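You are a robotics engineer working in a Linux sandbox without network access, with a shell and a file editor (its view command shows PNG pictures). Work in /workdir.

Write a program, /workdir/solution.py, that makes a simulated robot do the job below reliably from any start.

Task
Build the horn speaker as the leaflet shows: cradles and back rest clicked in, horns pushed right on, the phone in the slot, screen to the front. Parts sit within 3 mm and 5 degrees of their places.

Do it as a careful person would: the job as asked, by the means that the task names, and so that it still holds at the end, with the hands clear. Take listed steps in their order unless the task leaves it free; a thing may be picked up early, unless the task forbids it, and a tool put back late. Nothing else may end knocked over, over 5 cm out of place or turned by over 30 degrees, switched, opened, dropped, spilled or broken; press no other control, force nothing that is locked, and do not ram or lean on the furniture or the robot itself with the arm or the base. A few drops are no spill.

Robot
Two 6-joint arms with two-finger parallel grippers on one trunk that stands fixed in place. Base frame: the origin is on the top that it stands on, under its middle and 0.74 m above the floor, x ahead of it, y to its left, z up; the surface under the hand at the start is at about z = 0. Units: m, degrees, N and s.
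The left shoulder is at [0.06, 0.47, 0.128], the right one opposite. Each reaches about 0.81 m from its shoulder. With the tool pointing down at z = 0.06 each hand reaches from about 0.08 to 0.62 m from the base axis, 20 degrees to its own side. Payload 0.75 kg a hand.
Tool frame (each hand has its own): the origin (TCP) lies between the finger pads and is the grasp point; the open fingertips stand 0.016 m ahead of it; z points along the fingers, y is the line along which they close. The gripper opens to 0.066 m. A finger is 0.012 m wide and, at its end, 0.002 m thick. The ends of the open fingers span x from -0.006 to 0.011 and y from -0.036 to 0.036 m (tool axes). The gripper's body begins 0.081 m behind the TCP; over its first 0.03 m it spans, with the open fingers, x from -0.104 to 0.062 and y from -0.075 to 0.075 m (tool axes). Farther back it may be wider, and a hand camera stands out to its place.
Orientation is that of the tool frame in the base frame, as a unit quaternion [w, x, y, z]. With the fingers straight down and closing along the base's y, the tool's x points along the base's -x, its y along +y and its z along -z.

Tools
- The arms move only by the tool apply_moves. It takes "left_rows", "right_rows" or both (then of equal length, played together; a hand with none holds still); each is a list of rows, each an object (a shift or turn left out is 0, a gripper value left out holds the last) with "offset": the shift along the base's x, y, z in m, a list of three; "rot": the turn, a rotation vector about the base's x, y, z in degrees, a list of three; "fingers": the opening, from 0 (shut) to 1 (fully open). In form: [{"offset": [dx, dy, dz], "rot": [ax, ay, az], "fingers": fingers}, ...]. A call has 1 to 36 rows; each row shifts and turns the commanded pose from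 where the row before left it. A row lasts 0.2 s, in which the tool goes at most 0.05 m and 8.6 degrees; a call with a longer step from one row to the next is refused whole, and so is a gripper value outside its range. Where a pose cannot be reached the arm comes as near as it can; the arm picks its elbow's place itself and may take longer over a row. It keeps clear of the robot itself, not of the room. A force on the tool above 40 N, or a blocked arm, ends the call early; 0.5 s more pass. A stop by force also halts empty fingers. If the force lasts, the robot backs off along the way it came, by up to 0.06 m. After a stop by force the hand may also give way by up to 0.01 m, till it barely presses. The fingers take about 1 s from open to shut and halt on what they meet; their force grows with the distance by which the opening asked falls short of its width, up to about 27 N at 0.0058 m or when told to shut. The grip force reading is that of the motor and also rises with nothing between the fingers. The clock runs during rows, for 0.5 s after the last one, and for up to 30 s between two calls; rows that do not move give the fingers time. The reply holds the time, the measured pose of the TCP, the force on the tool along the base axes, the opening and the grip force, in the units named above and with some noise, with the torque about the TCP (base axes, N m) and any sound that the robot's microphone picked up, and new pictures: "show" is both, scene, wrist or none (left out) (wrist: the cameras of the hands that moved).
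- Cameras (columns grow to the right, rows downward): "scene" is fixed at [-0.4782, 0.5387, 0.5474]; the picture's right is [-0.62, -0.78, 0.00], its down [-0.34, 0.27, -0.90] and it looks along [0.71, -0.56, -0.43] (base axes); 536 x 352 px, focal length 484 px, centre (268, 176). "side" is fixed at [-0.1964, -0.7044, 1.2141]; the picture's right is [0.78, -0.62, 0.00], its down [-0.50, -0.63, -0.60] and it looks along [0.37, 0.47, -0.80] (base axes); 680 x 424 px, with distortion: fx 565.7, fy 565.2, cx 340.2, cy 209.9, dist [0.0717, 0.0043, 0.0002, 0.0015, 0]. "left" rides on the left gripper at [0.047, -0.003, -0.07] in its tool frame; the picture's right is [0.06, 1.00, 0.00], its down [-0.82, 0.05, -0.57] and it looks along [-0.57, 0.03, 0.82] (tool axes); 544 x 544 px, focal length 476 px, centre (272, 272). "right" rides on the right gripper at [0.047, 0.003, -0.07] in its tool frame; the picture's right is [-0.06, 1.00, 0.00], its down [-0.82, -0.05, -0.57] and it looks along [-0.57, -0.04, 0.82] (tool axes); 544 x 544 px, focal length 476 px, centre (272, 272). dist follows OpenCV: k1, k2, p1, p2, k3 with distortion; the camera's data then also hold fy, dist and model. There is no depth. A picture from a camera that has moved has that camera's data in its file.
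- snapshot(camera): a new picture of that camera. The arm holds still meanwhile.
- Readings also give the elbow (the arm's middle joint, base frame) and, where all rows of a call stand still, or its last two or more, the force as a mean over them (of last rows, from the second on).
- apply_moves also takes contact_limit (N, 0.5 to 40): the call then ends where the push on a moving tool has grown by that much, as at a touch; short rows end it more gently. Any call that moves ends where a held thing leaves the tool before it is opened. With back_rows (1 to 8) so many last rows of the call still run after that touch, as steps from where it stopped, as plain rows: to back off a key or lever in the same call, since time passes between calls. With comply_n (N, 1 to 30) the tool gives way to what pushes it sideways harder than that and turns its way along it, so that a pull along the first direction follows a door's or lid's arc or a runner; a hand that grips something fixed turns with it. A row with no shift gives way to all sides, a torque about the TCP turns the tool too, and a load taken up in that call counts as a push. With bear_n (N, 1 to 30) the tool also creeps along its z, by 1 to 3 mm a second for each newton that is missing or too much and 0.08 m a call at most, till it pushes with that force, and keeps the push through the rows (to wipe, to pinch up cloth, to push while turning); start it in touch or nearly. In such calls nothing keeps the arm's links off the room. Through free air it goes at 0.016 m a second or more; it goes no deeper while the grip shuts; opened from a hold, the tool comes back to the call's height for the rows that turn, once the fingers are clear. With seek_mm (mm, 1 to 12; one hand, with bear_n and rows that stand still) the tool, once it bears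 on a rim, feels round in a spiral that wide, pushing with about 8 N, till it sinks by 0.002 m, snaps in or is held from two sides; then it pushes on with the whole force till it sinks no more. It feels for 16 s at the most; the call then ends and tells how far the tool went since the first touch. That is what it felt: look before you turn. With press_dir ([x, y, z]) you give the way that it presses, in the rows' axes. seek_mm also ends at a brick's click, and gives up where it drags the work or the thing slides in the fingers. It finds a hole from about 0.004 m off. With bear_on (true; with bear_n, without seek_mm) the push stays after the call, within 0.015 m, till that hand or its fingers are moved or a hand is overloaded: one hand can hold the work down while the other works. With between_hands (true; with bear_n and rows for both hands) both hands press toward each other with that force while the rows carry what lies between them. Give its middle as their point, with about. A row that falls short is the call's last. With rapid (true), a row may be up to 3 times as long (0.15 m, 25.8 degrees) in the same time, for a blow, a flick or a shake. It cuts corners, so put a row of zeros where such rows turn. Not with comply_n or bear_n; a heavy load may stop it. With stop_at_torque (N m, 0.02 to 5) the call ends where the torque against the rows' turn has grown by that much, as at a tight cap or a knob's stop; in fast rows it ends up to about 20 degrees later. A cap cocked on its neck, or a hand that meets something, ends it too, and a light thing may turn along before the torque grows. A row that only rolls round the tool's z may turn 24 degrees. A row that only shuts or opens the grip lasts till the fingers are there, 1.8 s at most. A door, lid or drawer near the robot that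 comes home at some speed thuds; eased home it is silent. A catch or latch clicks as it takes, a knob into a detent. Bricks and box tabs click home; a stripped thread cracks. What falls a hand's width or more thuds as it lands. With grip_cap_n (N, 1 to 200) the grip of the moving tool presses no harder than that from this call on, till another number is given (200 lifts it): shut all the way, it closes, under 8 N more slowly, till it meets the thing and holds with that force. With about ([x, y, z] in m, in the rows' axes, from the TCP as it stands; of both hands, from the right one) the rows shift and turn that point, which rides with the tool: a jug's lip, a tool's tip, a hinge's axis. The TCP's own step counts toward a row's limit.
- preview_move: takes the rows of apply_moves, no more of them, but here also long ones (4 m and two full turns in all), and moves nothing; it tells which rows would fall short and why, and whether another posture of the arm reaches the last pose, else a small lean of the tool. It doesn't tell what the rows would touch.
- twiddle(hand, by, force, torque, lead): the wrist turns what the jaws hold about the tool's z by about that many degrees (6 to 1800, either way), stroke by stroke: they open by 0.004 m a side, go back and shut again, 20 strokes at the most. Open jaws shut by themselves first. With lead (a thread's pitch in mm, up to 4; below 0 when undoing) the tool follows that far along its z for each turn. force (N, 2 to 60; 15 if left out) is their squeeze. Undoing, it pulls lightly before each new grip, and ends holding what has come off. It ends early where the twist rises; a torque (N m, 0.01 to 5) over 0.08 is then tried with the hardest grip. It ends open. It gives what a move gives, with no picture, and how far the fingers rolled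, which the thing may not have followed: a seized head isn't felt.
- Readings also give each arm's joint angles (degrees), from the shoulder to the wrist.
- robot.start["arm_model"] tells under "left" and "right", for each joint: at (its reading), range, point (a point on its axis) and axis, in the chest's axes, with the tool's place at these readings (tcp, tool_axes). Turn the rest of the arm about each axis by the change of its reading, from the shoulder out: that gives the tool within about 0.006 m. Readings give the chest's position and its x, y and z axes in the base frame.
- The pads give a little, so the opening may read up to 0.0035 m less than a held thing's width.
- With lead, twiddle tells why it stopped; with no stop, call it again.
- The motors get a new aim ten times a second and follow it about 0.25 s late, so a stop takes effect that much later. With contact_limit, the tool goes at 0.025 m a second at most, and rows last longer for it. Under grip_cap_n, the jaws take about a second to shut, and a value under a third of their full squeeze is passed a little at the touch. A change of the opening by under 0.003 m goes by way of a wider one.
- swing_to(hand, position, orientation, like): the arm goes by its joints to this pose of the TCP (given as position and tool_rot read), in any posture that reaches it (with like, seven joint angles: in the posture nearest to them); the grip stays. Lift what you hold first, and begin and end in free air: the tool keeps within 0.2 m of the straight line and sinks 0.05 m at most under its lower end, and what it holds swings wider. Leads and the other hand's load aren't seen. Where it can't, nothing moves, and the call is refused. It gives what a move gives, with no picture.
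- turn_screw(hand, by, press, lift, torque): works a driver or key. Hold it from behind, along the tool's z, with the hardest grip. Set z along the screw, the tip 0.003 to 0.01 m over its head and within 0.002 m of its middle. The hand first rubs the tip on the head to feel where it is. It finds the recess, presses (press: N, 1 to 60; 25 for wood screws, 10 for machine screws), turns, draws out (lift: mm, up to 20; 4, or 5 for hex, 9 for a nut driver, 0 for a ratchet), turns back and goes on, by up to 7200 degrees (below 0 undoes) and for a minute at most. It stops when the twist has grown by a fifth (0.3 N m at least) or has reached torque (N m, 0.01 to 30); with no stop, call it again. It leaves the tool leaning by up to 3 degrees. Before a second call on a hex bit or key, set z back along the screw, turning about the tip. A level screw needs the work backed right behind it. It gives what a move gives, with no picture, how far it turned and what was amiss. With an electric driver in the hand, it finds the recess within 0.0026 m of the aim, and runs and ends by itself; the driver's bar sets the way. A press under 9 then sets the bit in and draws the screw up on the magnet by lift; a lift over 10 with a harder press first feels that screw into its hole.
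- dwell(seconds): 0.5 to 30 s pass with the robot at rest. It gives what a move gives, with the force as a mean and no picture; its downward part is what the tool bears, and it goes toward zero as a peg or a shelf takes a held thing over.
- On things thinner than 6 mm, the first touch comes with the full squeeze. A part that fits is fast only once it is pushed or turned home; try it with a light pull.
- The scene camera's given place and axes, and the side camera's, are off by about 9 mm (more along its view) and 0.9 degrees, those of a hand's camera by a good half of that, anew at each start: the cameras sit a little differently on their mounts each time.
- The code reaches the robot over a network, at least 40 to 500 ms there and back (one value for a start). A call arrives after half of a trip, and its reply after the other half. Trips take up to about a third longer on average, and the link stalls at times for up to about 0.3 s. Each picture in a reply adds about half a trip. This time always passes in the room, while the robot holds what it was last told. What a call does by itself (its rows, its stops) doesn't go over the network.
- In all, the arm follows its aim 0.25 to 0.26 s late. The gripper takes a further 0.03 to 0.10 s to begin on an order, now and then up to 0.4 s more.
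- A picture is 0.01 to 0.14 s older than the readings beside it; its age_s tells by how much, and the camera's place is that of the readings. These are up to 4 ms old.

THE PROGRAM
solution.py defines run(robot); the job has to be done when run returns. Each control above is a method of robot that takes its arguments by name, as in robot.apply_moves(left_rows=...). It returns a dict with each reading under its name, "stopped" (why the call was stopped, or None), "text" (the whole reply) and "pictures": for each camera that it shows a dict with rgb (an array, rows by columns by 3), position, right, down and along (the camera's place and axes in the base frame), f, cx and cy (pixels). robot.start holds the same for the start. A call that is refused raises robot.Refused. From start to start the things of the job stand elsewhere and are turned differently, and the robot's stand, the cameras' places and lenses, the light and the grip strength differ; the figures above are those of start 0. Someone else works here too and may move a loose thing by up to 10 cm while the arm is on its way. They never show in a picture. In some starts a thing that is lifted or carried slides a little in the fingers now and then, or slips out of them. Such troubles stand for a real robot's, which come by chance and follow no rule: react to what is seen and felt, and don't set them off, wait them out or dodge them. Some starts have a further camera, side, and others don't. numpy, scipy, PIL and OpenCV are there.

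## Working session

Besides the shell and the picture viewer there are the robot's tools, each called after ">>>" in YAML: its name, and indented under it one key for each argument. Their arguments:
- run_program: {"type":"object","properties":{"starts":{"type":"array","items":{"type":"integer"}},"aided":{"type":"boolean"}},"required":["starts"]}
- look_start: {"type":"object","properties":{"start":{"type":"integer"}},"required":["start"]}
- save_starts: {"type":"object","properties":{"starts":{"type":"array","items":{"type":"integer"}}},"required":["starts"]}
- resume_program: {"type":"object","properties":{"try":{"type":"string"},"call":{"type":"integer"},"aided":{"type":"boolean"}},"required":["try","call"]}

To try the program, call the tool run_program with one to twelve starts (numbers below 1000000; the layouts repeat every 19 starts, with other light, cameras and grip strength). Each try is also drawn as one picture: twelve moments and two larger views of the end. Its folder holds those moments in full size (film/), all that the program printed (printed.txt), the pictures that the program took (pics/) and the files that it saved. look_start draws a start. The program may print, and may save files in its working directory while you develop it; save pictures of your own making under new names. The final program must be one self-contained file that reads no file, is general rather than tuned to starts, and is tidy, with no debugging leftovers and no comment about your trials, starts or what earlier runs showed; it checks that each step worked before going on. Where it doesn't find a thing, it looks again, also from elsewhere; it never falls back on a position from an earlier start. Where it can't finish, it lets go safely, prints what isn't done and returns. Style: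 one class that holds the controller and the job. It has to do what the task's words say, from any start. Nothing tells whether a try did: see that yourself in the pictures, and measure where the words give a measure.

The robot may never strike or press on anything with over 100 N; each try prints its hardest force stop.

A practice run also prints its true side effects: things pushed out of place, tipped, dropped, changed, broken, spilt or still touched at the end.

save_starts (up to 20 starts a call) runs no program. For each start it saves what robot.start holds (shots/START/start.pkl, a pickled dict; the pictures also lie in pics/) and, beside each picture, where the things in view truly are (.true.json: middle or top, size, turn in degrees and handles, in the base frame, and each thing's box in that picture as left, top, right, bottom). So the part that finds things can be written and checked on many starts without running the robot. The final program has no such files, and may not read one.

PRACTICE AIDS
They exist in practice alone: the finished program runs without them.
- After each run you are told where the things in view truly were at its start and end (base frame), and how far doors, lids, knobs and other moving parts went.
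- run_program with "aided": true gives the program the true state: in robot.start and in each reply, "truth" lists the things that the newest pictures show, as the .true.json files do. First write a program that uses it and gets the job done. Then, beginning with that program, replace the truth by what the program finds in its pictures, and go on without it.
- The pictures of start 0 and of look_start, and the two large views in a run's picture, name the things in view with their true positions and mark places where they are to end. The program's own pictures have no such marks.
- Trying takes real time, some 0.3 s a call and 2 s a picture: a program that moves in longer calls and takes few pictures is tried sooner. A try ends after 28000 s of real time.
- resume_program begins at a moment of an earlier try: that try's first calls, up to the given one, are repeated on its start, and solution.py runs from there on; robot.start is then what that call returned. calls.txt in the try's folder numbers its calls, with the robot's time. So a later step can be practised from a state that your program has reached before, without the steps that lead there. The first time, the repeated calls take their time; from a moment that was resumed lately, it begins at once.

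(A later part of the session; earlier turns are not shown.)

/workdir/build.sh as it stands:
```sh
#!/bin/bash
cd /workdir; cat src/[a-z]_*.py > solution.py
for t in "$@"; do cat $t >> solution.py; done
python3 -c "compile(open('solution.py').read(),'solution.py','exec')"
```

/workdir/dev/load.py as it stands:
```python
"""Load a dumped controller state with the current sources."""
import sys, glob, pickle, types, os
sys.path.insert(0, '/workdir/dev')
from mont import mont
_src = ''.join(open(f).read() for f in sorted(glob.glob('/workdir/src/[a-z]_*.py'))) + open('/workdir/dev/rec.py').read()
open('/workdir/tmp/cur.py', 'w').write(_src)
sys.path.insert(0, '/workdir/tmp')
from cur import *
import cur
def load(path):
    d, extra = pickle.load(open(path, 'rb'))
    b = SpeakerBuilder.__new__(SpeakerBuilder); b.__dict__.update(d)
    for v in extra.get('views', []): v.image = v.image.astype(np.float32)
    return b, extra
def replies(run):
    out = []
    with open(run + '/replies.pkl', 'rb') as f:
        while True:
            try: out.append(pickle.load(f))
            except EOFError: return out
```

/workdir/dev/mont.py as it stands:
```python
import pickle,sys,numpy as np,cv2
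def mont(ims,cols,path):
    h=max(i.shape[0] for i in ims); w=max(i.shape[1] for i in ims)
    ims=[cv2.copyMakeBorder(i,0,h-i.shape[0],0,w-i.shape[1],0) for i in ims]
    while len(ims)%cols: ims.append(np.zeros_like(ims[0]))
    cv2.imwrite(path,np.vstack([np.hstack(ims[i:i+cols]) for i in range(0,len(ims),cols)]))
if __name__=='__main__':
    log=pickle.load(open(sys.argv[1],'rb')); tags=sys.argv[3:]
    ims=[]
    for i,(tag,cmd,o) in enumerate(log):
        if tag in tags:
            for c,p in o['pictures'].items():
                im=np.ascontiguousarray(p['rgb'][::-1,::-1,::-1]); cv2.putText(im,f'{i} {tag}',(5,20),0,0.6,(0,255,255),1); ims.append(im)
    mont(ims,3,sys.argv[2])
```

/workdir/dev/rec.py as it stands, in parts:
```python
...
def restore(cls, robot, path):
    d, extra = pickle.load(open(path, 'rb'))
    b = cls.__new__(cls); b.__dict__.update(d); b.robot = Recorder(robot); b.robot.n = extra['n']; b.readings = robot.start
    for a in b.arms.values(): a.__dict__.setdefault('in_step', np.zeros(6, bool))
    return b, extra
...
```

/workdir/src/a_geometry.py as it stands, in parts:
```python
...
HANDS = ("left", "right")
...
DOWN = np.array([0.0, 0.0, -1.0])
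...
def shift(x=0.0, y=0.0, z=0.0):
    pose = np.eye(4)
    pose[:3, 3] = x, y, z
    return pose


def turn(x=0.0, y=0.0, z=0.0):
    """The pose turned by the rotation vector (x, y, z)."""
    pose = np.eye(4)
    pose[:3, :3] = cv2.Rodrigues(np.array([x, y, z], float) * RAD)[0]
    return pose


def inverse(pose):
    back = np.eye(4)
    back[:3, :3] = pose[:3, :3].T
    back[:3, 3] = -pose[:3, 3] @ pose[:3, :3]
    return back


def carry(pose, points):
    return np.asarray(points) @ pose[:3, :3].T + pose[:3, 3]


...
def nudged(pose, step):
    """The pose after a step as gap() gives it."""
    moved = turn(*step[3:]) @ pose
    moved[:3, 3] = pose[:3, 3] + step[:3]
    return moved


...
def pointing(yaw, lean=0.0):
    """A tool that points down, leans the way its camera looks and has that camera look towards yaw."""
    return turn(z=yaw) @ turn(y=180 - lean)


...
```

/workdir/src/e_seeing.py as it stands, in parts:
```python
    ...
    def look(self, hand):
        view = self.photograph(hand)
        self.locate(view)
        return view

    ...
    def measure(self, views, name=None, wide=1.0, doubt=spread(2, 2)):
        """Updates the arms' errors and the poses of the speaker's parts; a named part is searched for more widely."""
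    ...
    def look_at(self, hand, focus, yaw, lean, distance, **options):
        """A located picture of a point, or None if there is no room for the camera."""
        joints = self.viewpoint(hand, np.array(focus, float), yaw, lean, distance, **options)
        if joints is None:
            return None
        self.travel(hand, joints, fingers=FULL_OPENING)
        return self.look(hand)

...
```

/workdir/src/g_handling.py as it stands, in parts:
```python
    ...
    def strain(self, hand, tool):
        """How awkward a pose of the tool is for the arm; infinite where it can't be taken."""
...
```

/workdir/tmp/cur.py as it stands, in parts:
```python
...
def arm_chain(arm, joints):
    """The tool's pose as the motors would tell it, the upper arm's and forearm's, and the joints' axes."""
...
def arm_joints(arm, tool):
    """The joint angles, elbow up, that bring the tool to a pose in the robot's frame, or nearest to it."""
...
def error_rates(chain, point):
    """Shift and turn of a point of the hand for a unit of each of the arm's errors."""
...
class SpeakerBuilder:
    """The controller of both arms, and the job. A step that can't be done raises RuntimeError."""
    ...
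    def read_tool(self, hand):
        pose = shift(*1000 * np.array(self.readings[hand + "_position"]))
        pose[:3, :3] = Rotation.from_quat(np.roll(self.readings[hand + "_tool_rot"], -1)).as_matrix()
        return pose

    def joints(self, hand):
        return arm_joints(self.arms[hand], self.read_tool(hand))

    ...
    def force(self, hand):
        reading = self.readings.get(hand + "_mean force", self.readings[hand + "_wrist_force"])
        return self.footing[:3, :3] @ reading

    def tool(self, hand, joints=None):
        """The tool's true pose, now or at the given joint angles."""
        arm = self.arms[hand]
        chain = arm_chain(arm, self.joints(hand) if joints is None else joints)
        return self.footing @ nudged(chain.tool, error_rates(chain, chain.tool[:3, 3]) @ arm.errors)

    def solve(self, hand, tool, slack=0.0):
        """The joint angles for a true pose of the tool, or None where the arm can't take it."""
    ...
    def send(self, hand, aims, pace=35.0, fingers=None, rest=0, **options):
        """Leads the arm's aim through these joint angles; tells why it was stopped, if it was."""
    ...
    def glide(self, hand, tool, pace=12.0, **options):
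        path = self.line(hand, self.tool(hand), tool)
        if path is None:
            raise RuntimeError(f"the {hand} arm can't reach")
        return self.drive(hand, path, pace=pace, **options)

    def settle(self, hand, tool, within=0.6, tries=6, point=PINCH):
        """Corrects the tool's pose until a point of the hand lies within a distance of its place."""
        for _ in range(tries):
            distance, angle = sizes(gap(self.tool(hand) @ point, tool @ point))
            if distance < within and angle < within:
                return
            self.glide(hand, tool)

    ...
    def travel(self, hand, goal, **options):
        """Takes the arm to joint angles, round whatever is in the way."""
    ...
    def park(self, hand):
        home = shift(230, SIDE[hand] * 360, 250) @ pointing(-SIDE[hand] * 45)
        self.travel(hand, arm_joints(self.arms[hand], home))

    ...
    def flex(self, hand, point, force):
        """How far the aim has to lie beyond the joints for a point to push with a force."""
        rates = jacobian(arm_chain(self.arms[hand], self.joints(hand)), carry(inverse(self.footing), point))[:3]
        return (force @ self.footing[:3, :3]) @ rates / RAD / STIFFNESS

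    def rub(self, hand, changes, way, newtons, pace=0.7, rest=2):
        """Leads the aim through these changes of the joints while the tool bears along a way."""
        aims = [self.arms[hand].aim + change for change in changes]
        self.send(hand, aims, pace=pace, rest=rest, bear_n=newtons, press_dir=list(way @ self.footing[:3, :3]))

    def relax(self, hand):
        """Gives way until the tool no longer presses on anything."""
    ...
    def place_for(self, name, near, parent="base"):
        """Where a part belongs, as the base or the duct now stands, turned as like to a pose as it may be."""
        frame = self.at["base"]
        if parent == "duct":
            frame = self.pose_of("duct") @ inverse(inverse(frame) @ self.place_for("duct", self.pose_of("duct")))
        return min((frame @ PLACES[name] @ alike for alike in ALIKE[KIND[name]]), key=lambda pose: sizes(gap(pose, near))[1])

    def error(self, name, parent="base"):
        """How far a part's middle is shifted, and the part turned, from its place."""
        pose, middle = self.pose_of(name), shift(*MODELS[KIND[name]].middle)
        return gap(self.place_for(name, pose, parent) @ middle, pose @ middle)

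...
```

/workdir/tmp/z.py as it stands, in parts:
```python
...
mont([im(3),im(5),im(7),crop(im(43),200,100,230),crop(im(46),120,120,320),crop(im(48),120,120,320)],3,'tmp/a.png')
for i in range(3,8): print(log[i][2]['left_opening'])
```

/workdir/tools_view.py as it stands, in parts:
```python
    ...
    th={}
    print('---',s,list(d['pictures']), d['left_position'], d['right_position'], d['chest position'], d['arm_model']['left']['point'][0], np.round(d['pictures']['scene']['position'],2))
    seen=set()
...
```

```bash
cd /workdir && cp -r src tmp/src_bak2
for s in 3 9; do echo == $s; sed -n '/checkpoint 01/,/checkpoint 06/p' runs/026_start$s/printed.txt | sed 's/np.float64//g' | cut -c1-130; done
```

```text
== 3
checkpoint 01_left_cradle call 26
   left cradle right cost 2.0 [ 0.  0. 17.] [ 0.  0. -1.] 20 20
   pick 0.71 77 [ 0.42 -0.1   0.01  0.02 -0.13  0.03]
   present 0.81 422 [-2.42 -0.12 -0.53 -0.4   0.15 -0.43] [(0.95), (0.88), (0.94)]
   above [-3.78  0.66 -1.09]
   touch [-4.24 -0.75 -5.03] [-0.06 -1.35  1.31]
   push [ 0.68  0.6  -4.75] [ 1.13 -1.22 -0.32] [-0.35 -7.07  0.  ]
   upright [-0.82  0.35  0.1   0.49 -0.06 -0.19] [ 0.88 -1.69  4.97] True
   press [-0.79  0.24  0.08  0.48  0.06 -0.07] [-1.39 -3.44  3.04] True
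   result 0.94 [ 0.22 -0.16 -0.21  0.26  0.08 -0.02] t 172
checkpoint 02_right_cradle call 63
   right cradle right cost 0.6 [ 0.  0. 17.] [ 0.  0. -1.] 20 20
   pick 0.84 105 [ 1.1  -0.04 -0.63 -0.32 -0.86 -0.37]
   present 0.80 444 [ 0.41 -1.17  5.79  0.29  0.39 -0.52] [(0.88), (0.89), (0.98)]
   above [-2.    0.99  1.79]
   touch [-3.7  -3.52 -0.19] [ 0.07 -0.21  1.65]
   touch [-2.38  1.46 -4.53] [ 0.01 -0.87  0.64]
   push [-0.11  0.15 -4.84] [ 1.39 -0.75  1.95] [-0.31 -6.83 -0.32]
   upright [-0.15  0.05  0.43  0.15 -0.21  0.04] [ 1.5  -2.55  2.62] True
   press [-0.14 -0.07  0.32  0.14 -0.09  0.04] [-0.05 -3.29  3.49] True
   result 0.94 [0.12 0.02 0.03 0.23 0.05 0.19] t 256
checkpoint 03_duct call 96
   duct left cost 0.2 [ 0.  0. -2.] [ 0.  0. -1.] 64 64
   pick 0.99 272 [ 0.02  0.01  0.09 -0.15  0.17  0.01]
   present 0.81 1182 [ 0.45 -1.89 -0.11  0.16  0.37  0.04] [(0.85), (0.87), (0.96)]
   above [ 0.45 -0.62 31.94  0.   -0.05  0.05]
   slide [-0.11  0.34 22.54  0.16  0.14  0.06] [-0.9  -0.09  0.8 ] False
   slide [ 0.54  0.04 13.01  0.32 -0.16 -0.01] [0.1 0.2 1. ] False
   slide [ 0.12  0.5   1.42 -0.01 -0.11 -0.2 ] [-0.31 -1.1   0.6 ] False
   slide [0.22 0.54 0.21 0.07 0.14 0.04] [0.5 0.6 2.4] False
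   result 0.88 [ 0.33 -0.35  0.23  0.04 -0.2   0.63] t 335
checkpoint 04_left_horn call 130
   left horn left cost 0.2 [26.  0.  0.] [ 0.  0. -1.] 66.0 66.0
   pick 1.00 79 [ 0.25  0.29 -0.02  0.03  0.03 -0.06]
   present 0.80 60 [ 1.2   0.01 -0.21 -0.12 -0.6  -0.33] [(0.88)]
   before [ 0.96 42.46 -0.85  0.23  0.2  -0.08]
   before [-0.7  37.32 -1.36  0.21  0.17 -0.08]
   before [-0.69 35.11 -0.67  0.21  0.16 -0.07]
   on 27.75 [-0.72 28.35 -0.09 -0.06  0.09  0.11] [ 0.03 -1.38 69.24] [-0.4   2.17 -0.19]
   on 19.75 [-0.95 20.05 -0.06 -0.19 -0.29  0.51] [-0.01 -1.38 69.2 ] [0.16 2.5  0.35]
   on 9 [-0.66 10.88 -0.16 -0.15  0.1  -0.17] [-0.38 -2.78 69.38] [-0.24  2.46 -0.26]
   on 0.5 [-0.01  4.22 -0.04 -0.1  -0.07  0.52] [-0.21 -3.67 69.4 ] [-0.72  2.74  1.84]
   result 0.97 [ 0.14  1.66 -1.33 -3.49 -0.12 -0.26] t 406
checkpoint 05_right_horn call 166
   right horn right cost 0.5 [26.  0.  0.] [ 0.17  0.   -0.98] 66.0 64
   pick 1.00 80 [-0.04 -0.08  0.22 -0.04 -0.33  0.03]
   present 0.82 222 [ 0.52  1.33 -0.44  0.02  0.88 -0.77] [(0.94), (0.87)]
   before [  3.65 -41.01  -0.7    0.08  -0.32   0.01]
   before [ -0.09 -37.4   -0.69  -0.26   0.47  -0.26]
   before [  0.66 -33.55  -0.66  -0.17   0.2   -0.13]
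   on 27.75 [  1.05 -28.99  -0.31  -0.5    0.1   -0.14] [-0.28 -2.7  69.53] [-0.44 -3.01 -0.64]
   on 19.75 [ -0.27 -20.45   0.99  -0.34   0.09  -0.2 ] [-0.27 -2.81 69.49] [-0.41 -3.18 -0.42]
   on 9 [ -0.09 -10.89   0.03  -0.41   0.17   0.17] [-0.47 -1.96 69.43] [-0.54 -2.39 -0.25]
   on 0.5 [ 0.26 -0.41  0.01 -0.27  0.17  0.2 ] [-0.47 -2.41 69.35] [-0.84 -3.03 -0.61]
   result 0.89 [ 0.64 -1.21 -1.37  2.6  -0.09  0.17] t 477
checkpoint 06_press call 202
== 9
checkpoint 01_left_cradle call 26
   left cradle right cost 0.6 [ 0.  0. 17.] [ 0.  0. -1.] 20 20
   pick 0.69 89 [ 0.19  0.    0.05 -0.4  -0.   -0.65]
   present 0.82 461 [-0.29 -0.33  0.04  0.42 -0.15  0.36] [(0.94), (0.85), (0.91)]
   above [-3.46  1.33  2.2 ]
   touch [-2.88  1.49 -0.38] [-0.33 -0.81  2.74]
   touch [-1.94 -0.2  -0.64] [ 0.02 -0.23  0.39]
   touch [-2.02  0.9  -4.76] [0.13 0.28 0.13]
   push [ 0.04 -0.25 -5.66] [ 1.51 -1.61  2.22] [ 0.45 -6.71  0.3 ]
   upright [-0.56  0.01  0.08  0.1  -0.08 -0.03] [ 1.1  -2.26  4.49] True
   press [-0.47  0.01  0.08  0.1  -0.08 -0.03] [-1.   -2.76  4.63] True
   result 0.88 [ 0.14 -0.1  -0.08  0.14 -0.05  0.04] t 165
checkpoint 02_right_cradle call 61
   right cradle right cost 0.5 [ 0.  0. 17.] [ 0.  0. -1.] 20 20
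   pick 0.71 91 [ 0.54  0.19  0.09 -0.52 -0.2  -1.01]
   present 0.79 443 [ 0.03 -0.49 -0.3   0.63 -0.23  0.27] [(0.83), (0.83), (0.97)]
   above [-3.59  0.13  1.85]
   touch [-2.48 -0.58 -0.66] [0.28 0.21 1.1 ]
   touch [-1.04 -0.59 -6.01] [0.36 0.2  1.73]
   push [-0.36 -0.48 -5.98] [2.11 1.45 2.45] [ 0.05 -6.6  -0.16]
   upright [-0.05 -0.04  0.11 -0.05 -0.27 -0.02] [ 2.11 -0.74  4.33] True
   press [-0.05 -0.15  0.11 -0.05 -0.15 -0.01] [ 0.42 -1.43  4.24] True
   result 0.95 [-0.01  0.13  0.16  0.38  0.05 -0.08] t 242
checkpoint 03_duct call 94
   duct left cost 0.2 [ 0. -0. -2.] [ 0. -0. -1.] 64 64
   pick 0.99 258 [-0.08  0.09  0.28  0.02  0.08  0.12]
   present 0.80 1126 [ 0.79 -0.49 -0.07  0.28  0.42 -0.1 ] [(0.82), (0.87), (0.89)]
   above [-0.28  0.09 37.88 -0.21  0.03 -0.07]
   slide [ 0.77  1.2  30.93 -0.05 -0.3   0.  ] [ 0.62 -1.19 -0.3 ] False
   slide [ 0.47 -0.01 26.91 -0.45 -0.22  0.21] [ 0.71 -0.49 -0.5 ] False
   slide [-0.49  2.24 18.49  0.11  0.02 -0.3 ] [-0.26  3.4  -0.1 ] False
   slide [ 0.1  -0.55 11.79 -0.69 -0.16 -0.15] [ 0.2 -0.2  0.7] False
   slide [ 0.16 -0.16  4.03 -0.53 -0.   -0.1 ] [-0.1  0.2  1.5] False
   slide [ 0.18  0.04  0.53 -0.11 -0.24  0.32] [-1.15  2.98 -1.  ] False
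   result 0.82 [-0.46  1.79  0.23  0.05 -0.25  0.37] t 324
checkpoint 04_left_horn call 131
   left horn left cost 0.2 [26.  0.  0.] [ 0.  0. -1.] 66.0 66.0
   pick 1.00 75 [ 0.11  0.2   0.3   0.17 -0.25  0.06]
   present 0.65 192 [-0.3   0.68  0.25  0.2   0.3  -0.15] [(0.83), (1.0)]
   before [ 0.77 41.92 -0.93  0.01  0.29 -0.34]
   before [-0.2  37.98 -1.06  0.12  0.21  0.3 ]
   before [-0.46 34.99 -0.84  0.13  0.21  0.28]
   on 27.75 [-0.7  28.12  0.16  0.28  0.45  0.09] [-1.19  1.39 69.24] [-0.47  2.86 -0.46]
   on 19.75 [-0.65 20.57  0.25  0.51  0.47  0.03] [-1.22  0.86 69.2 ] [-0.33  2.97 -0.44]
   on 9 [ 0.44  8.76  0.63  0.11  0.4  -0.14] [-1.13  0.87 69.16] [-0.35  3.13 -0.37]
   on 0.5 [-0.51  0.71 -0.41 -0.15 -0.02 -0.12] [-1.23  0.7  69.15] [-0.35  3.17 -0.13]
   result 0.85 [-1.73  0.75 -0.89 -1.87  0.48  0.18] t 406
checkpoint 05_right_horn call 167
   right horn right cost 0.2 [26.  0.  0.] [ 0.  0. -1.] 66.0 66.0
   pick 1.00 79 [-0.13  0.04  0.42 -0.05 -0.24  0.04]
   present 0.82 61 [ 0.3  -0.45 -0.39  0.16 -0.05  0.4 ] [(1.0)]
   before [ -0.4  -42.63  -0.59  -0.5    0.6   -0.18]
   before [  1.44 -36.76  -1.06   0.09   0.04   0.3 ]
   before [  1.   -35.45  -0.53   0.17  -0.06   0.29]
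   on 27.75 [  0.04 -27.07   0.26   0.13   0.11   0.55] [-1.26  0.43 69.35] [-0.71 -2.62 -0.33]
   on 19.75 [  0.48 -19.04   0.35  -0.03   0.06  -0.42] [-1.    0.33 69.45] [-0.47 -2.58 -0.43]
   on 9 [-0.48 -8.85  0.1  -0.12 -0.14 -0.42] [-1.16  1.31 69.58] [-0.04 -2.68  0.84]
   on 0.5 [ 0.   -2.07  0.36 -0.29  0.16  0.49] [-1.36  2.7  69.67] [-0.33 -3.12  1.39]
   result 0.95 [-0.73 -0.67 -0.72  2.05 -0.    0.07] t 474
checkpoint 06_press call 202
```

View /workdir/runs/026_start9/film.png

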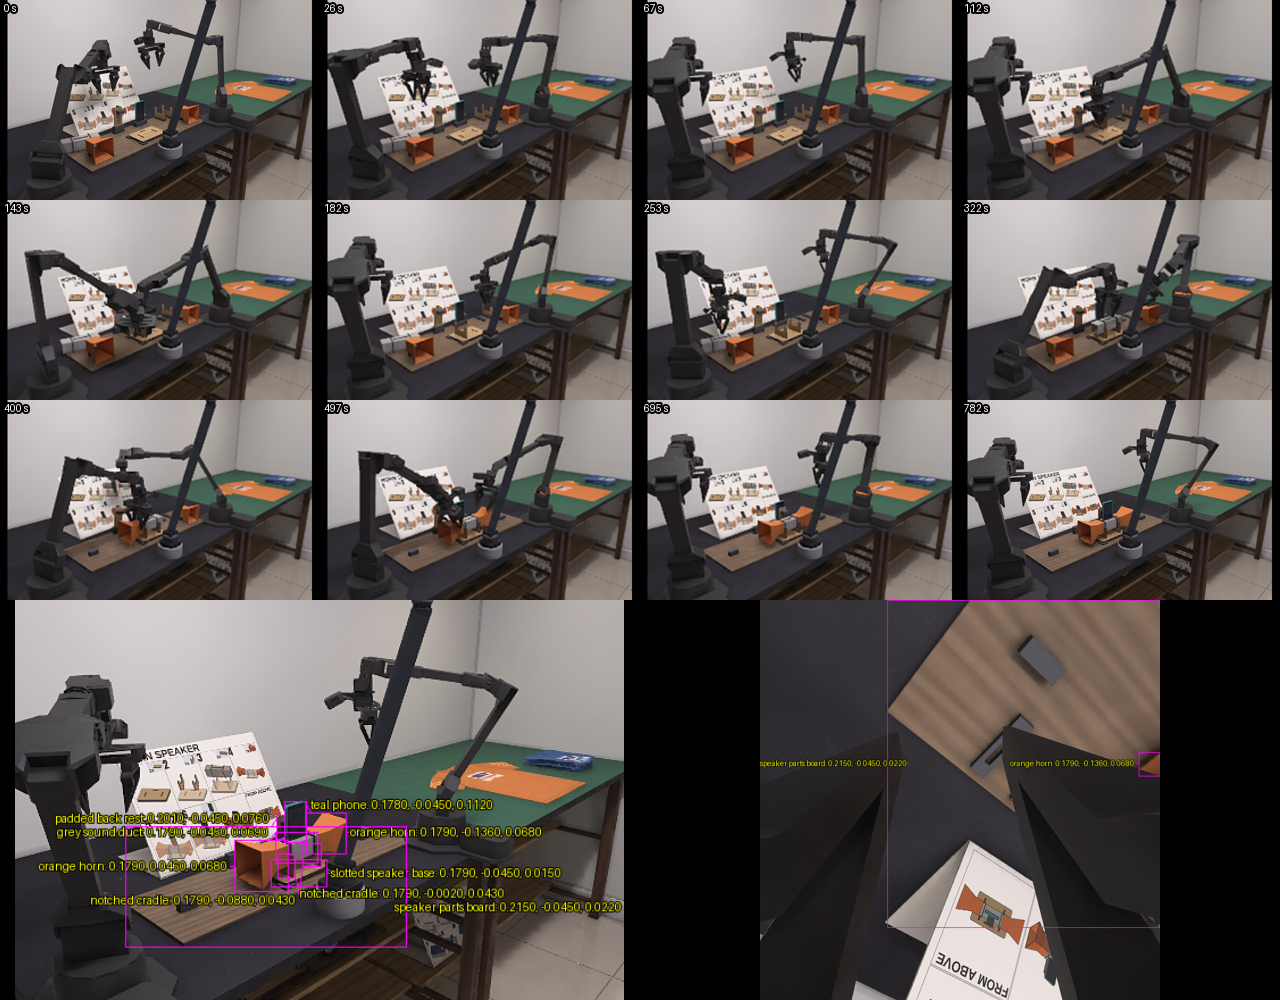

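```bash
cd /workdir && ls -l --time-style=full-iso runs/026_start9 runs/026_start3 | awk '{print $7,$9}' | grep -E "ck_01|ck_11|ck_08|film|solution|calls|replies" ; du -sh runs; df -h . | tail -1; cat > tmp/q.py <<'E'
import sys; sys.path.insert(0,'/workdir/dev')
from load import *
b,e=load('runs/026_start9/ck_08_back_rest.pkl')
hand='left'; arm=b.arms[hand]; place=b.place_for('back rest', arm.grasp.place)
half=15
def tilted(way): return place @ shift(*(half - 3) * way) @ shift(z=6) @ turn(*np.cross((0, 0, 7), way)) @ shift(*-half * way)
for s in (1,-1):
    for h in (0,17):
        T=shift(z=h)@tilted(s*np.eye(3)[1])@inverse(arm.grip)
        print(s,h,b.solve(hand,T,slack=40), b.strain(hand,T))
print(b.solve(hand,place@inverse(arm.grip)))
E
python3 tmp/q.py
```

```text
00:00:00.000000000 calls.txt
19:55:51.916768839 ck_01_left_cradle.pkl
20:08:39.155835210 ck_08_phone.pkl
20:11:08.645537303 film
00:00:00.000000000 film.png
20:10:44.821538373 replies.pkl
19:54:19.140313844 solution.py
00:00:00.000000000 calls.txt
19:55:55.847830763 ck_01_left_cradle.pkl
20:07:30.251170492 ck_08_back_rest.pkl
20:09:55.132579790 ck_11_phone.pkl
20:12:19.129534138 film
00:00:00.000000000 film.png
20:11:52.081535352 replies.pkl
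19:54:19.248781685 solution.py
1.4G	runs
/dev/vda        252G  2.8G   79G   4% /
1 0 [-72.61  41.88  54.14  -1.14  75.42 -70.28] 0.46983643060496244
1 17 [-72.62  41.59  51.37  -1.1   78.47 -70.5 ] 0.47091979602945233
-1 0 [-74.8   65.06  11.73   3.16 107.92 -73.18] inf
-1 17 [-74.81  69.36   0.     3.19 115.35 -73.12] inf
[-73.77  50.42  40.26   1.17  87.35 -72.15]
```

```bash
cd /workdir && cat > tmp/q.py <<'E'
import sys; sys.path.insert(0,'/workdir/dev')
from load import *
b,e=load('runs/026_start9/ck_03_duct.pkl')
R=replies('runs/026_start9'); hand='left'; arm=b.arms[hand]
print('band',arm.band)
cmd=arm_chain(arm,arm.aim).tool
for i in range(95,131):
    n,kw,o=R[i]; b.readings=o
    rows=kw.get(hand+'_rows')
    if not rows: continue
    d=np.zeros(6)
    for r in rows:
        st=np.r_[1000*np.array(r.get('offset',[0,0,0])),r.get('rot',[0,0,0])]; cmd=nudged(cmd,st); d+=st
    j=b.joints(hand)
    print(i,len(rows),'d',d[:3],'pos',b.read_tool(hand)[:3,3],'lead',arm_joints(arm,cmd)-j,'j',j[:3],o['stopped'] and 'STOP')
R=replies('runs/026_start3')
for i,(n,kw,o) in enumerate(R):
    if i and o['stopped']: print(i,o['stopped'],[l for l in o['text'].split('\n') if not l.startswith(('left','right','chest','time'))])
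E
python3 tmp/q.py
```

```text
band [0.26 0.47 0.47 0.15 0.17 0.3 ]
96 16 d [165.08 225.45  -9.4 ] pos [282.  231.3 102.3] lead [ 0.14 -0.17  0.62  0.71 -0.97 -0.52] j [-48.22   9.93 105.22] None
97 1 d [0. 0. 0.] pos [282.  231.6 102.3] lead [ 0.03 -0.14  0.58  0.84 -0.98 -0.52] j [-48.11   9.9  105.26] None
98 2 d [0. 0. 0.] pos [282.  232.1 102.1] lead [-0.09 -0.17  0.58  0.95 -1.07 -0.69] j [-47.99   9.92 105.26] None
99 3 d [  0.49  -2.26 -25.87] pos [285.2 230.8  82.5] lead [-0.55  0.88  0.66  1.   -1.17 -1.26] j [-48.09  11.75 107.27] None
100 1 d [ 0.5   0.2  -1.09] pos [285.  230.5  81.2] lead [-0.48  0.89  0.62  1.17 -1.12 -1.44] j [-48.15  11.89 107.38] None
101 5 d [ -0.57  -0.16 -35.12] pos [284.9 230.2  46.6] lead [-0.41  1.02  0.61  1.04 -1.29 -1.18] j [-48.2   15.62 110.44] None
102 2 d [0. 0. 0.] pos [284.5 230.2  46.1] lead [-0.36  1.    0.51  1.04 -1.18 -1.05] j [-48.26  15.63 110.54] None
103 8 d [ 4.11 -3.1  59.78] pos [285.2 230.2  94.7] lead [-0.34 -0.65  0.11  1.04 -1.18 -1.09] j [-48.28  11.06 105.49] None
105 36 d [-110.68 -283.05   83.77] pos [180.1 -57.6 169.8] lead [-0.19 -1.96  1.23  0.08 -0.45 -0.68] j [-78.6   54.43  23.43] None
106 5 d [  0.04   0.95 -32.31] pos [180.3 -56.2 136.6] lead [-0.2  -2.14  1.35  0.02 -0.62 -0.27] j [-78.59  52.38  33.6 ] None
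107 2 d [  2.23   2.29 -13.17] pos [177.7 -54.8 124. ] lead [ 0.38 -2.14  1.44 -0.11 -0.77  0.15] j [-78.54  50.45  39.44] None
113 1 d [0. 0. 0.] pos [178.7 -53.8 126.2] lead [ 0.26 -1.65  0.99 -0.14 -0.55  0.04] j [-78.42  49.96  39.89] None
114 2 d [-5.11 -1.69 -1.84] pos [177.4 -54.5 121.6] lead [-0.2  -1.86  0.83 -0.03 -0.42  0.07] j [-78.55  49.77  41.11] None
115 4 d [  5.28   1.15 -14.83] pos [177.4 -53.4 113.1] lead [ 0.33 -0.7  -0.02  0.03  0.16  0.02] j [-78.5   49.63  42.98] None
116 2 d [ 0.88 -4.23  2.76] pos [177.8 -54.8 116.4] lead [ 0.29 -0.66  0.04  0.1  -0.73 -0.05] j [-78.46  49.69  42.25] None
117 7 d [  0.56   3.9  -11.08] pos [178.8 -53.7 109.5] lead [ 0.29 -0.59  0.69  0.14 -0.61 -0.49] j [-78.46  49.63  43.7 ] None
118 5 d [-1.57 -0.78 -7.71] pos [178.5 -54.8 105.5] lead [ 0.29 -0.37  0.99 -0.18 -0.8  -0.3 ] j [-78.46  49.62  44.47] None
119 4 d [-0.28  0.09 -6.86] pos [177.6 -52.6  97. ] lead [ 0.29 -0.16  0.31 -0.14 -0.71 -0.09] j [-78.46  49.74  45.88] None
120 6 d [ 0.16 -0.94 -9.21] pos [178.1 -55.2  90.4] lead [ 0.29  0.17  0.21 -0.13 -0.17 -0.65] j [-78.46  49.86  46.94] None
121 5 d [-0.1   0.37 -8.52] pos [178.2 -54.8  82.6] lead [ 0.22  0.36  0.01 -0.01  0.02 -0.76] j [-78.39  50.19  47.84] None
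122 3 d [-2.76 -3.73  0.81] pos [178.2 -54.7  79.1] lead [-0.18  0.3  -0.7   0.07  0.   -0.17] j [-78.51  50.61  47.78] None
123 3 d [0. 0. 0.] pos [178.1 -54.8  79. ] lead [-0.16  0.28 -0.68  0.07  0.   -0.16] j [-78.52  50.63  47.76] None
124 1 d [ 0.09  2.75 -2.39] pos [177.6 -53.8  78.9] lead [-0.07  0.29 -0.27  0.09 -0.05 -0.11] j [-78.56  50.72  47.6 ] None
125 3 d [0. 0. 0.] pos [177.5 -53.8  78.9] lead [-0.06  0.3  -0.28  0.09 -0.04 -0.09] j [-78.57  50.72  47.61] None
126 1 d [-0.18  2.35 -0.71] pos [177.2 -53.2  79.4] lead [-0.03  0.23  0.08  0.13  0.03 -0.07] j [-78.58  50.76  47.44] None
127 3 d [0. 0. 0.] pos [177.2 -53.1  79.4] lead [-0.05  0.17  0.19  0.19 -0.12 -0.11] j [-78.55  50.82  47.33] None
128 2 d [0. 0. 0.] pos [177.2 -52.4  78.3] lead [-0.04  0.02  0.23  0.13 -0.34 -0.1 ] j [-78.56  50.97  47.28] None
129 8 d [-2.65 -1.33 51.27] pos [176.7 -51.9 125.1] lead [-0.3   0.02 -0.62  0.11  0.18  0.09] j [-78.62  50.9   38.43] None
130 1 d [0. 0. 0.] pos [176.6 -52.  125.2] lead [-0.29 -0.   -0.56  0.11  0.14  0.1 ] j [-78.63  50.93  38.37] None
303 stopped in row 7 (left hand): the force on the tool changed by as much as was asked; the commanded pose now lies on the row's line, as far along as the tool got ['heard: pop', "stopped in row 7 (left hand): the force on the tool changed by as much as was asked; the commanded pose now lies on the row's line, as far along as the tool got"]
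304 stopped in row 6 (left hand): the force on the tool changed by as much as was asked; the commanded pose now lies on the row's line, as far along as the tool got ["stopped in row 6 (left hand): the force on the tool changed by as much as was asked; the commanded pose now lies on the row's line, as far along as the tool got"]
```

```bash
cd /workdir && cat > tmp/heard.py <<'E'
import sys; sys.path.insert(0,'/workdir/dev')
from load import *
import re
for run in sys.argv[1:]:
    R=replies(run)
    ck=re.findall(r'checkpoint (\S+) call (\d+)',open(run+'/printed.txt').read())
    def stage(i): return ([c for c,n in ck if int(n)<i] or ['-'])[-1]
    print(run,[(i,stage(i),o.get('heard')) for i,(n,kw,o) in enumerate(R) if i and o.get('heard')])
E
python3 tmp/heard.py runs/026_start3 runs/026_start9 runs/019_start3 runs/020_start3 runs/021_start3 runs/022_start3 runs/018_start3; cat > tmp/q.py <<'E'
import sys; sys.path.insert(0,'/workdir/dev')
from load import *
R=replies('runs/026_start3')
for i in range(298,316):
    n,kw,o=R[i]
    print(i,{k:v for k,v in kw.items() if 'rows' not in k and k!='press_dir'}, np.array(o['left_position'])*1000, o['left_wrist_force'], o['left_opening'], o.get('heard'))
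E
python3 tmp/q.py
```

```text
runs/026_start3 [(53, '01_left_cradle', 'snap'), (88, '02_right_cradle', 'snap'), (126, '03_duct', 'pop'), (148, '04_left_horn', 'pop'), (151, '04_left_horn', 'snap'), (154, '04_left_horn', 'pop'), (229, '06_press', 'snap'), (230, '06_press', 'pop'), (233, '06_press', 'snap'), (234, '06_press', 'pop, snap'), (236, '06_press', 'pop'), (241, '06_press', 'snap'), (271, '07_back_rest', 'snap'), (303, '08_phone', 'pop'), (308, '08_phone', 'snap'), (309, '08_phone', 'pop'), (313, '08_phone', 'snap')]
runs/026_start9 [(53, '01_left_cradle', 'snap'), (86, '02_right_cradle', 'snap'), (119, '03_duct', 'pop, pop'), (126, '03_duct', 'snap'), (190, '05_right_horn', 'pop'), (223, '06_press', 'snap'), (224, '06_press', 'pop'), (282, '10_back_rest', 'snap'), (323, '11_phone', 'snap, snap')]
runs/019_start3 []
runs/020_start3 []
runs/021_start3 []
runs/022_start3 []
runs/018_start3 [(38, 'left_cradle', 'snap'), (76, 'right_cradle', 'snap'), (107, 'duct', 'pop, pop'), (110, 'duct', 'snap, snap'), (114, 'duct', 'pop, pop')]
298 {'show': 'wrist'} [158.5  51.1 223.5] [0.1, -1.6, -0.6] 0.0073 None
299 {'show': 'wrist'} [158.6  51.1 223.6] [0.2, -2.6, -0.9] 0.0073 None
300 {} [173.2  47.8 220.4] [-1.3, 3.8, -3.3] 0.0073 None
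301 {} [172.3  47.6 212.1] [0.2, -1.0, -0.2] 0.0073 None
302 {} [171.   47.2 207.1] [1.7, -3.6, -0.2] 0.0073 None
303 {'contact_limit': 5} [171.4  47.7 204.9] [0.4, -1.4, 2.5] 0.0073 pop
304 {'contact_limit': 5} [171.   51.  204.9] [-0.9, 2.8, -1.6] 0.0073 None
305 {'show': 'wrist'} [170.7  51.5 205. ] [-0.4, 3.9, -1.3] 0.0073 None
306 {'show': 'wrist'} [171.1  51.5 205.1] [0.7, 2.4, -1.6] 0.0073 None
307 {'bear_n': 2} [172.3  49.7 193.5] [0.7, 0.1, -0.7] 0.0073 None
308 {'contact_limit': 5} [171.8  48.3 169.2] [1.3, -1.2, 3.8] 0.0073 snap
309 {'contact_limit': 5} [171.6  49.  169.5] [-0.1, -1.2, 7.7] 0.0074 pop
310 {'show': 'wrist'} [171.6  48.6 169.6] [0.5, -1.3, 6.2] 0.0073 None
311 {'show': 'wrist'} [171.7  48.6 169.5] [0.7, -1.3, 6.7] 0.0073 None
312 {} [171.6  48.5 169.5] [0.6, -0.4, 5.9] 0.0073 None
313 {} [171.6  48.5 169.6] [0.6, 0.4, 1.4] 0.0073 snap
314 {} [171.5  48.5 169.7] [-0.6, -0.4, -0.1] 0.0073 None
315 {} [171.4  48.4 169.7] [-0.3, -1.1, -0.1] 0.0284 None
```

```bash
cd /workdir
cat > dev/t2.py <<'E'
def run(robot):
    b, e = restore(SpeakerBuilder, robot, '/workdir/runs/026_start9/ck_03_duct.pkl')
    name='right cradle'; hand='right'
    b.park('left')
    def tipat(p): return shift(*p) @ pointing(0) @ shift(-5.3,0,-16)
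    def tip(): return carry(b.tool(hand),(5.3,0,16))
    def state(label):
        h=b.readings.get('heard'); f=b.force(hand); t=tip()
        v=b.look('left'); h2=b.readings.get('heard'); b.measure([v])
        print(label, 'tip',t,'F',f,'err',b.error(name),h,h2)
    b.travel(hand,b.solve(hand,tipat((-31,-56,110))),fingers=0)
    b.look_at('left',(0,-43,40),-160,25,200,subject=[name,'left cradle'])
    b.glide(hand,tipat((-31,-53,69)))
    state('start')
    for i in range(9):
        b.send(hand,[b.arms[hand].aim+b.flex(hand,tip(),np.array([0,0.5,0]))],pace=1,rest=3); state('push%d'%i)
        if b.error(name)[3]<-2.5: break
    b.glide(hand,tipat((-31,-56,69))); state('back')
    b.glide(hand,tipat((-31,-56,100))); b.glide(hand,tipat((0,-43,100))); b.settle(hand,tipat((0,-43,55))); b.glide(hand,tipat((0,-43,48.5)),pace=2); state('above')
    for n in (1,2,3,4,6,9):
        b.rub(hand,[],DOWN,n,rest=8); state('press%d'%n)
    b.relax(hand); b.glide(hand,tipat((0,-43,100))); state('off')
E
./build.sh dev/rec.py dev/t2.py
```

```text
(no output)
```

>>> resume_program:
  try: "026_start9"
  call: 94

```text
start 9: the program ran to its end; ended at 332 s after 53 calls; force stops 0; side effects: none; picture: runs/027_start9/film.png
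truly, at the start (base frame, m): grey sound duct middle [0.285, 0.236, 0.035], turned 72.0 degrees; orange horn middle [0.171, 0.23, 0.053], turned -90.0 degrees; orange horn middle [0.171, -0.32, 0.053], turned -90.0 degrees; teal phone middle [0.303, -0.11, 0.071], turned -90.0 degrees; notched cradle middle [0.283, -0.235, 0.04], turned -90.0 degrees; notched cradle middle [0.283, -0.29, 0.04], turned -90.0 degrees; padded back rest middle [0.293, 0.025, 0.073], turned -90.0 degrees; speaker leaflet middle [0.482, -0.019, 0.133], turned -88.0 degrees; speaker parts board middle [0.215, -0.045, 0.022], turned -90.0 degrees; slotted speaker base middle [0.18, -0.045, 0.015], turned -90.0 degrees
truly, at the end (base frame, m): grey sound duct middle [0.285, 0.236, 0.035], turned 72.0 degrees; orange horn middle [0.17, 0.23, 0.053], turned -90.0 degrees; orange horn middle [0.17, -0.32, 0.053], turned -90.0 degrees; teal phone middle [0.303, -0.11, 0.071], turned -90.0 degrees; notched cradle middle [0.18, -0.002, 0.043], turned -90.0 degrees; notched cradle middle [0.18, -0.088, 0.043], turned -90.0 degrees; padded back rest middle [0.292, 0.025, 0.073], turned -90.0 degrees; slotted speaker base middle [0.18, -0.045, 0.015], turned -90.0 degrees; speaker parts board middle [0.215, -0.045, 0.022], turned -90.0 degrees; speaker leaflet middle [0.482, -0.019, 0.133], turned -88.0 degrees
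start tip [-30.5  -52.62  68.98] F [0.2 0.2 0.8] err [-0.02  0.03  0.14  0.32  0.07 -0.13] None None
push0 tip [-31.49 -53.2   68.55] F [ 0.13 -0.85  0.71] err [-0.02  0.04  0.13  0.28  0.08 -0.15] None None
push1 tip [-32.13 -52.37  66.85] F [0.19 0.1  0.44] err [-0.03  0.06  0.13  0.24  0.08 -0.16] None None
push2 tip [-32.3  -52.61  66.68] F [ 0.07 -0.63  0.23] err [-0.02  0.06  0.14  0.29  0.09 -0.17] None None
push3 tip [-32.47 -52.84  66.51] F [ 0.13 -0.82  0.26] err [-0.02  0.06  0.14  0.27  0.09 -0.17] None None
push4 tip [-33.23 -51.18  66.45] F [0.24 0.23 0.59] err [-0.01  0.06  0.14  0.25  0.09 -0.18] None None
push5 tip [-33.4  -51.31  66.38] F [ 0.42  0.28 -0.02] err [-0.    0.06  0.14  0.28  0.09 -0.18] None None
push6 tip [-33.5  -51.41  66.28] F [ 0.05 -1.32 -0.07] err [-0.    0.06  0.15  0.27  0.09 -0.19] None None
push7 tip [-32.95 -49.26  66.25] F [0.33 0.84 0.19] err [-0.    0.24  0.14 -0.2   0.08 -0.21] pop None
push8 tip [-33.14 -49.36  66.25] F [0.65 0.67 0.07] err [ 0.01  0.24  0.13 -0.11  0.09 -0.22] None None
back tip [-31.17 -56.8   68.8 ] F [ 0.34  3.51 -0.3 ] err [ 0.03  0.09  0.13  0.26  0.08 -0.24] None None
above tip [  0.45 -43.51  48.21] F [1.2  0.02 1.5 ] err [ 0.05  0.05  0.15  0.17  0.08 -0.24] None None
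press1 tip [  0.56 -43.5   47.01] F [-0.05  0.22  3.46] err [ 0.06  0.01  0.17  0.09  0.06 -0.27] snap None
press2 tip [  0.56 -43.5   47.01] F [-0.19  0.77  3.73] err [ 0.05  0.04  0.17  0.17  0.06 -0.28] None None
press3 tip [  0.66 -43.6   47.01] F [-0.37  0.53  4.06] err [ 0.05  0.04  0.18  0.16  0.08 -0.28] None None
press4 tip [  0.66 -43.5   47.01] F [-0.41  0.05  5.26] err [ 0.02  0.04  0.17  0.16  0.09 -0.28] None None
press6 tip [  0.76 -43.4   47.01] F [-0.56 -0.95  6.93] err [-0.02  0.02  0.15  0.12  0.1  -0.3 ] None None
press9 tip [  0.83 -43.26  46.98] F [-0.56 -0.73  9.86] err [-0.05 -0.02  0.11  0.07  0.11 -0.33] None None
off tip [  1.2  -41.52  98.3 ] F [ 1.2  -0.18 -1.9 ] err [-0.12 -0.02  0.08  0.29  0.11 -0.33] None None
```

```bash
cd /workdir
cat > tmp/q.py <<'E'
import sys; sys.path.insert(0,'/workdir/dev')
from load import *
class Rb: pass
out=[]
for run in sorted(glob.glob('runs/008_*')+glob.glob('runs/026_*')+glob.glob('runs/018_*')+['runs/024_start9']):
    R=replies(run); rb=Rb(); rb.start=R[0][2]; b=SpeakerBuilder(rb)
    for hand in HANDS:
        b.readings=rb.start; arm=b.arms[hand]; cmd=b.read_tool(hand); prev=b.joints(hand); D=[]
        for n,kw,o in R[1:]:
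            rows=kw.get(hand+'_rows')
            if not rows: continue
            if o['stopped'] or 'bear_n' in kw: break
            last=None
            for r in rows:
                st=np.r_[1000*np.array(r.get('offset',[0,0,0])),r.get('rot',[0,0,0])]
                if np.abs(st).max()>0: last=arm_joints(arm,cmd)
                cmd=nudged(cmd,st)
            b.readings=o; j=b.joints(hand)
            if last is not None and len(rows)<36:
                ch=arm_chain(arm,j); load=error_rates(ch,ch.tool[:3,3]); load=np.array([ (load[3:,6+k]@load[3:,k]) for k in range(6)])
                c=arm_joints(arm,cmd)
                D.append(np.r_[c-j,j-prev,c-last,load])
            prev=j
        D=np.array(D)
        if len(D)>5: out.append((run,hand,D))
np.set_printoptions(precision=2)
for k in (0,1,2,4):
    print('joint',k)
    for run,hand,D in out:
        m=(np.abs(D[:,6+k])>0.5)&(np.sign(D[:,6+k])==np.sign(D[:,12+k]))
        if m.sum()<12: continue
        s=np.sign(D[m,6+k]); L=np.abs(D[m,18+k])
        A=np.c_[s,s*L,np.ones(m.sum()),L] if k else np.c_[s,np.ones(m.sum())]
        x=np.linalg.lstsq(A,D[m,k],rcond=None)[0]
        print('  ',run[5:],hand,m.sum(),'L %.1f..%.1f'%(L.min(),L.max()),x,'rms %.2f'%np.std(A@x-D[m,k]))
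E
python3 tmp/q.py
```

```text
joint 0
   024_start9 left 12 L 0.0..0.0 [ 0.04 -0.79] rms 0.44
   026_start3 left 32 L 0.0..0.0 [ 0.33 -0.47] rms 0.58
   026_start9 left 27 L 0.0..0.0 [ 0.19 -0.65] rms 0.61
joint 1
   018_start3 left 15 L 1.8..6.7 [ 0.03  0.11  0.11 -0.07] rms 0.38
   018_start3 right 12 L 1.8..9.9 [ 0.23  0.09  0.83 -0.23] rms 0.33
   018_start9 left 14 L 1.8..9.0 [ 0.66 -0.03  0.9  -0.22] rms 0.30
   024_start9 left 21 L 1.8..7.3 [ 0.62  0.09  1.1  -0.31] rms 0.69
   024_start9 right 14 L 1.8..7.9 [ 0.65 -0.07  0.02  0.11] rms 0.41
   026_start3 left 51 L 1.7..6.8 [ 0.46  0.05  0.78 -0.18] rms 0.39
   026_start3 right 15 L 1.8..9.8 [ 0.39 -0.05 -0.92  0.2 ] rms 0.61
   026_start9 left 46 L 1.8..9.0 [ 0.31  0.08  0.61 -0.06] rms 0.67
   026_start9 right 14 L 1.8..7.8 [ 0.26  0.05  0.23 -0.  ] rms 0.36
joint 2
   018_start3 left 16 L 3.2..3.9 [ 2.04 -0.48 -2.82  0.81] rms 0.49
   018_start9 left 19 L 3.2..4.0 [ 3.65 -0.99  1.05 -0.04] rms 0.60
   024_start9 left 22 L 3.4..3.9 [-1.03  0.37 -9.31  2.74] rms 0.91
   024_start9 right 15 L 3.2..3.9 [ 1.63 -0.35 -7.48  1.87] rms 0.65
   026_start3 left 55 L 3.2..4.2 [ 0.93 -0.14 -1.96  0.61] rms 0.38
   026_start3 right 14 L 3.4..3.9 [ 8.53 -2.35  7.56 -2.16] rms 1.31
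   026_start9 left 57 L 3.2..4.0 [ 4.06 -0.99  1.42 -0.38] rms 0.97
   026_start9 right 15 L 3.1..3.9 [ 2.23 -0.54 -7.08  1.74] rms 0.58
joint 4
   018_start3 left 18 L 0.0..0.2 [  0.32 -21.25  -0.78 -19.13] rms 0.62
   018_start3 right 13 L 0.0..0.1 [ -0.24  21.18  -0.04 -13.91] rms 0.71
   018_start4 right 13 L 0.0..0.0 [ 0.14 -2.4  -0.12 13.66] rms 0.28
   018_start9 left 21 L 0.0..0.3 [ -0.68 169.72  -2.52 173.12] rms 1.01
   018_start9 right 12 L 0.0..0.1 [ 0.24 -0.87 -0.54 17.  ] rms 0.49
   024_start9 left 22 L 0.0..0.2 [ 0.69 -8.49 -1.8   6.1 ] rms 1.21
   024_start9 right 15 L 0.0..0.1 [ 0.15 -4.56 -0.25  3.89] rms 0.67
   026_start3 left 56 L 0.0..0.3 [ 0.03  0.68 -0.74 -2.57] rms 0.53
   026_start3 right 14 L 0.0..0.1 [ 0.14  5.73 -0.04 -7.74] rms 0.37
   026_start9 left 55 L 0.0..0.3 [ 0.07 -0.14 -1.08 -1.68] rms 1.14
   026_start9 right 15 L 0.0..0.1 [  0.52 -13.04  -0.82  15.37] rms 0.29
```

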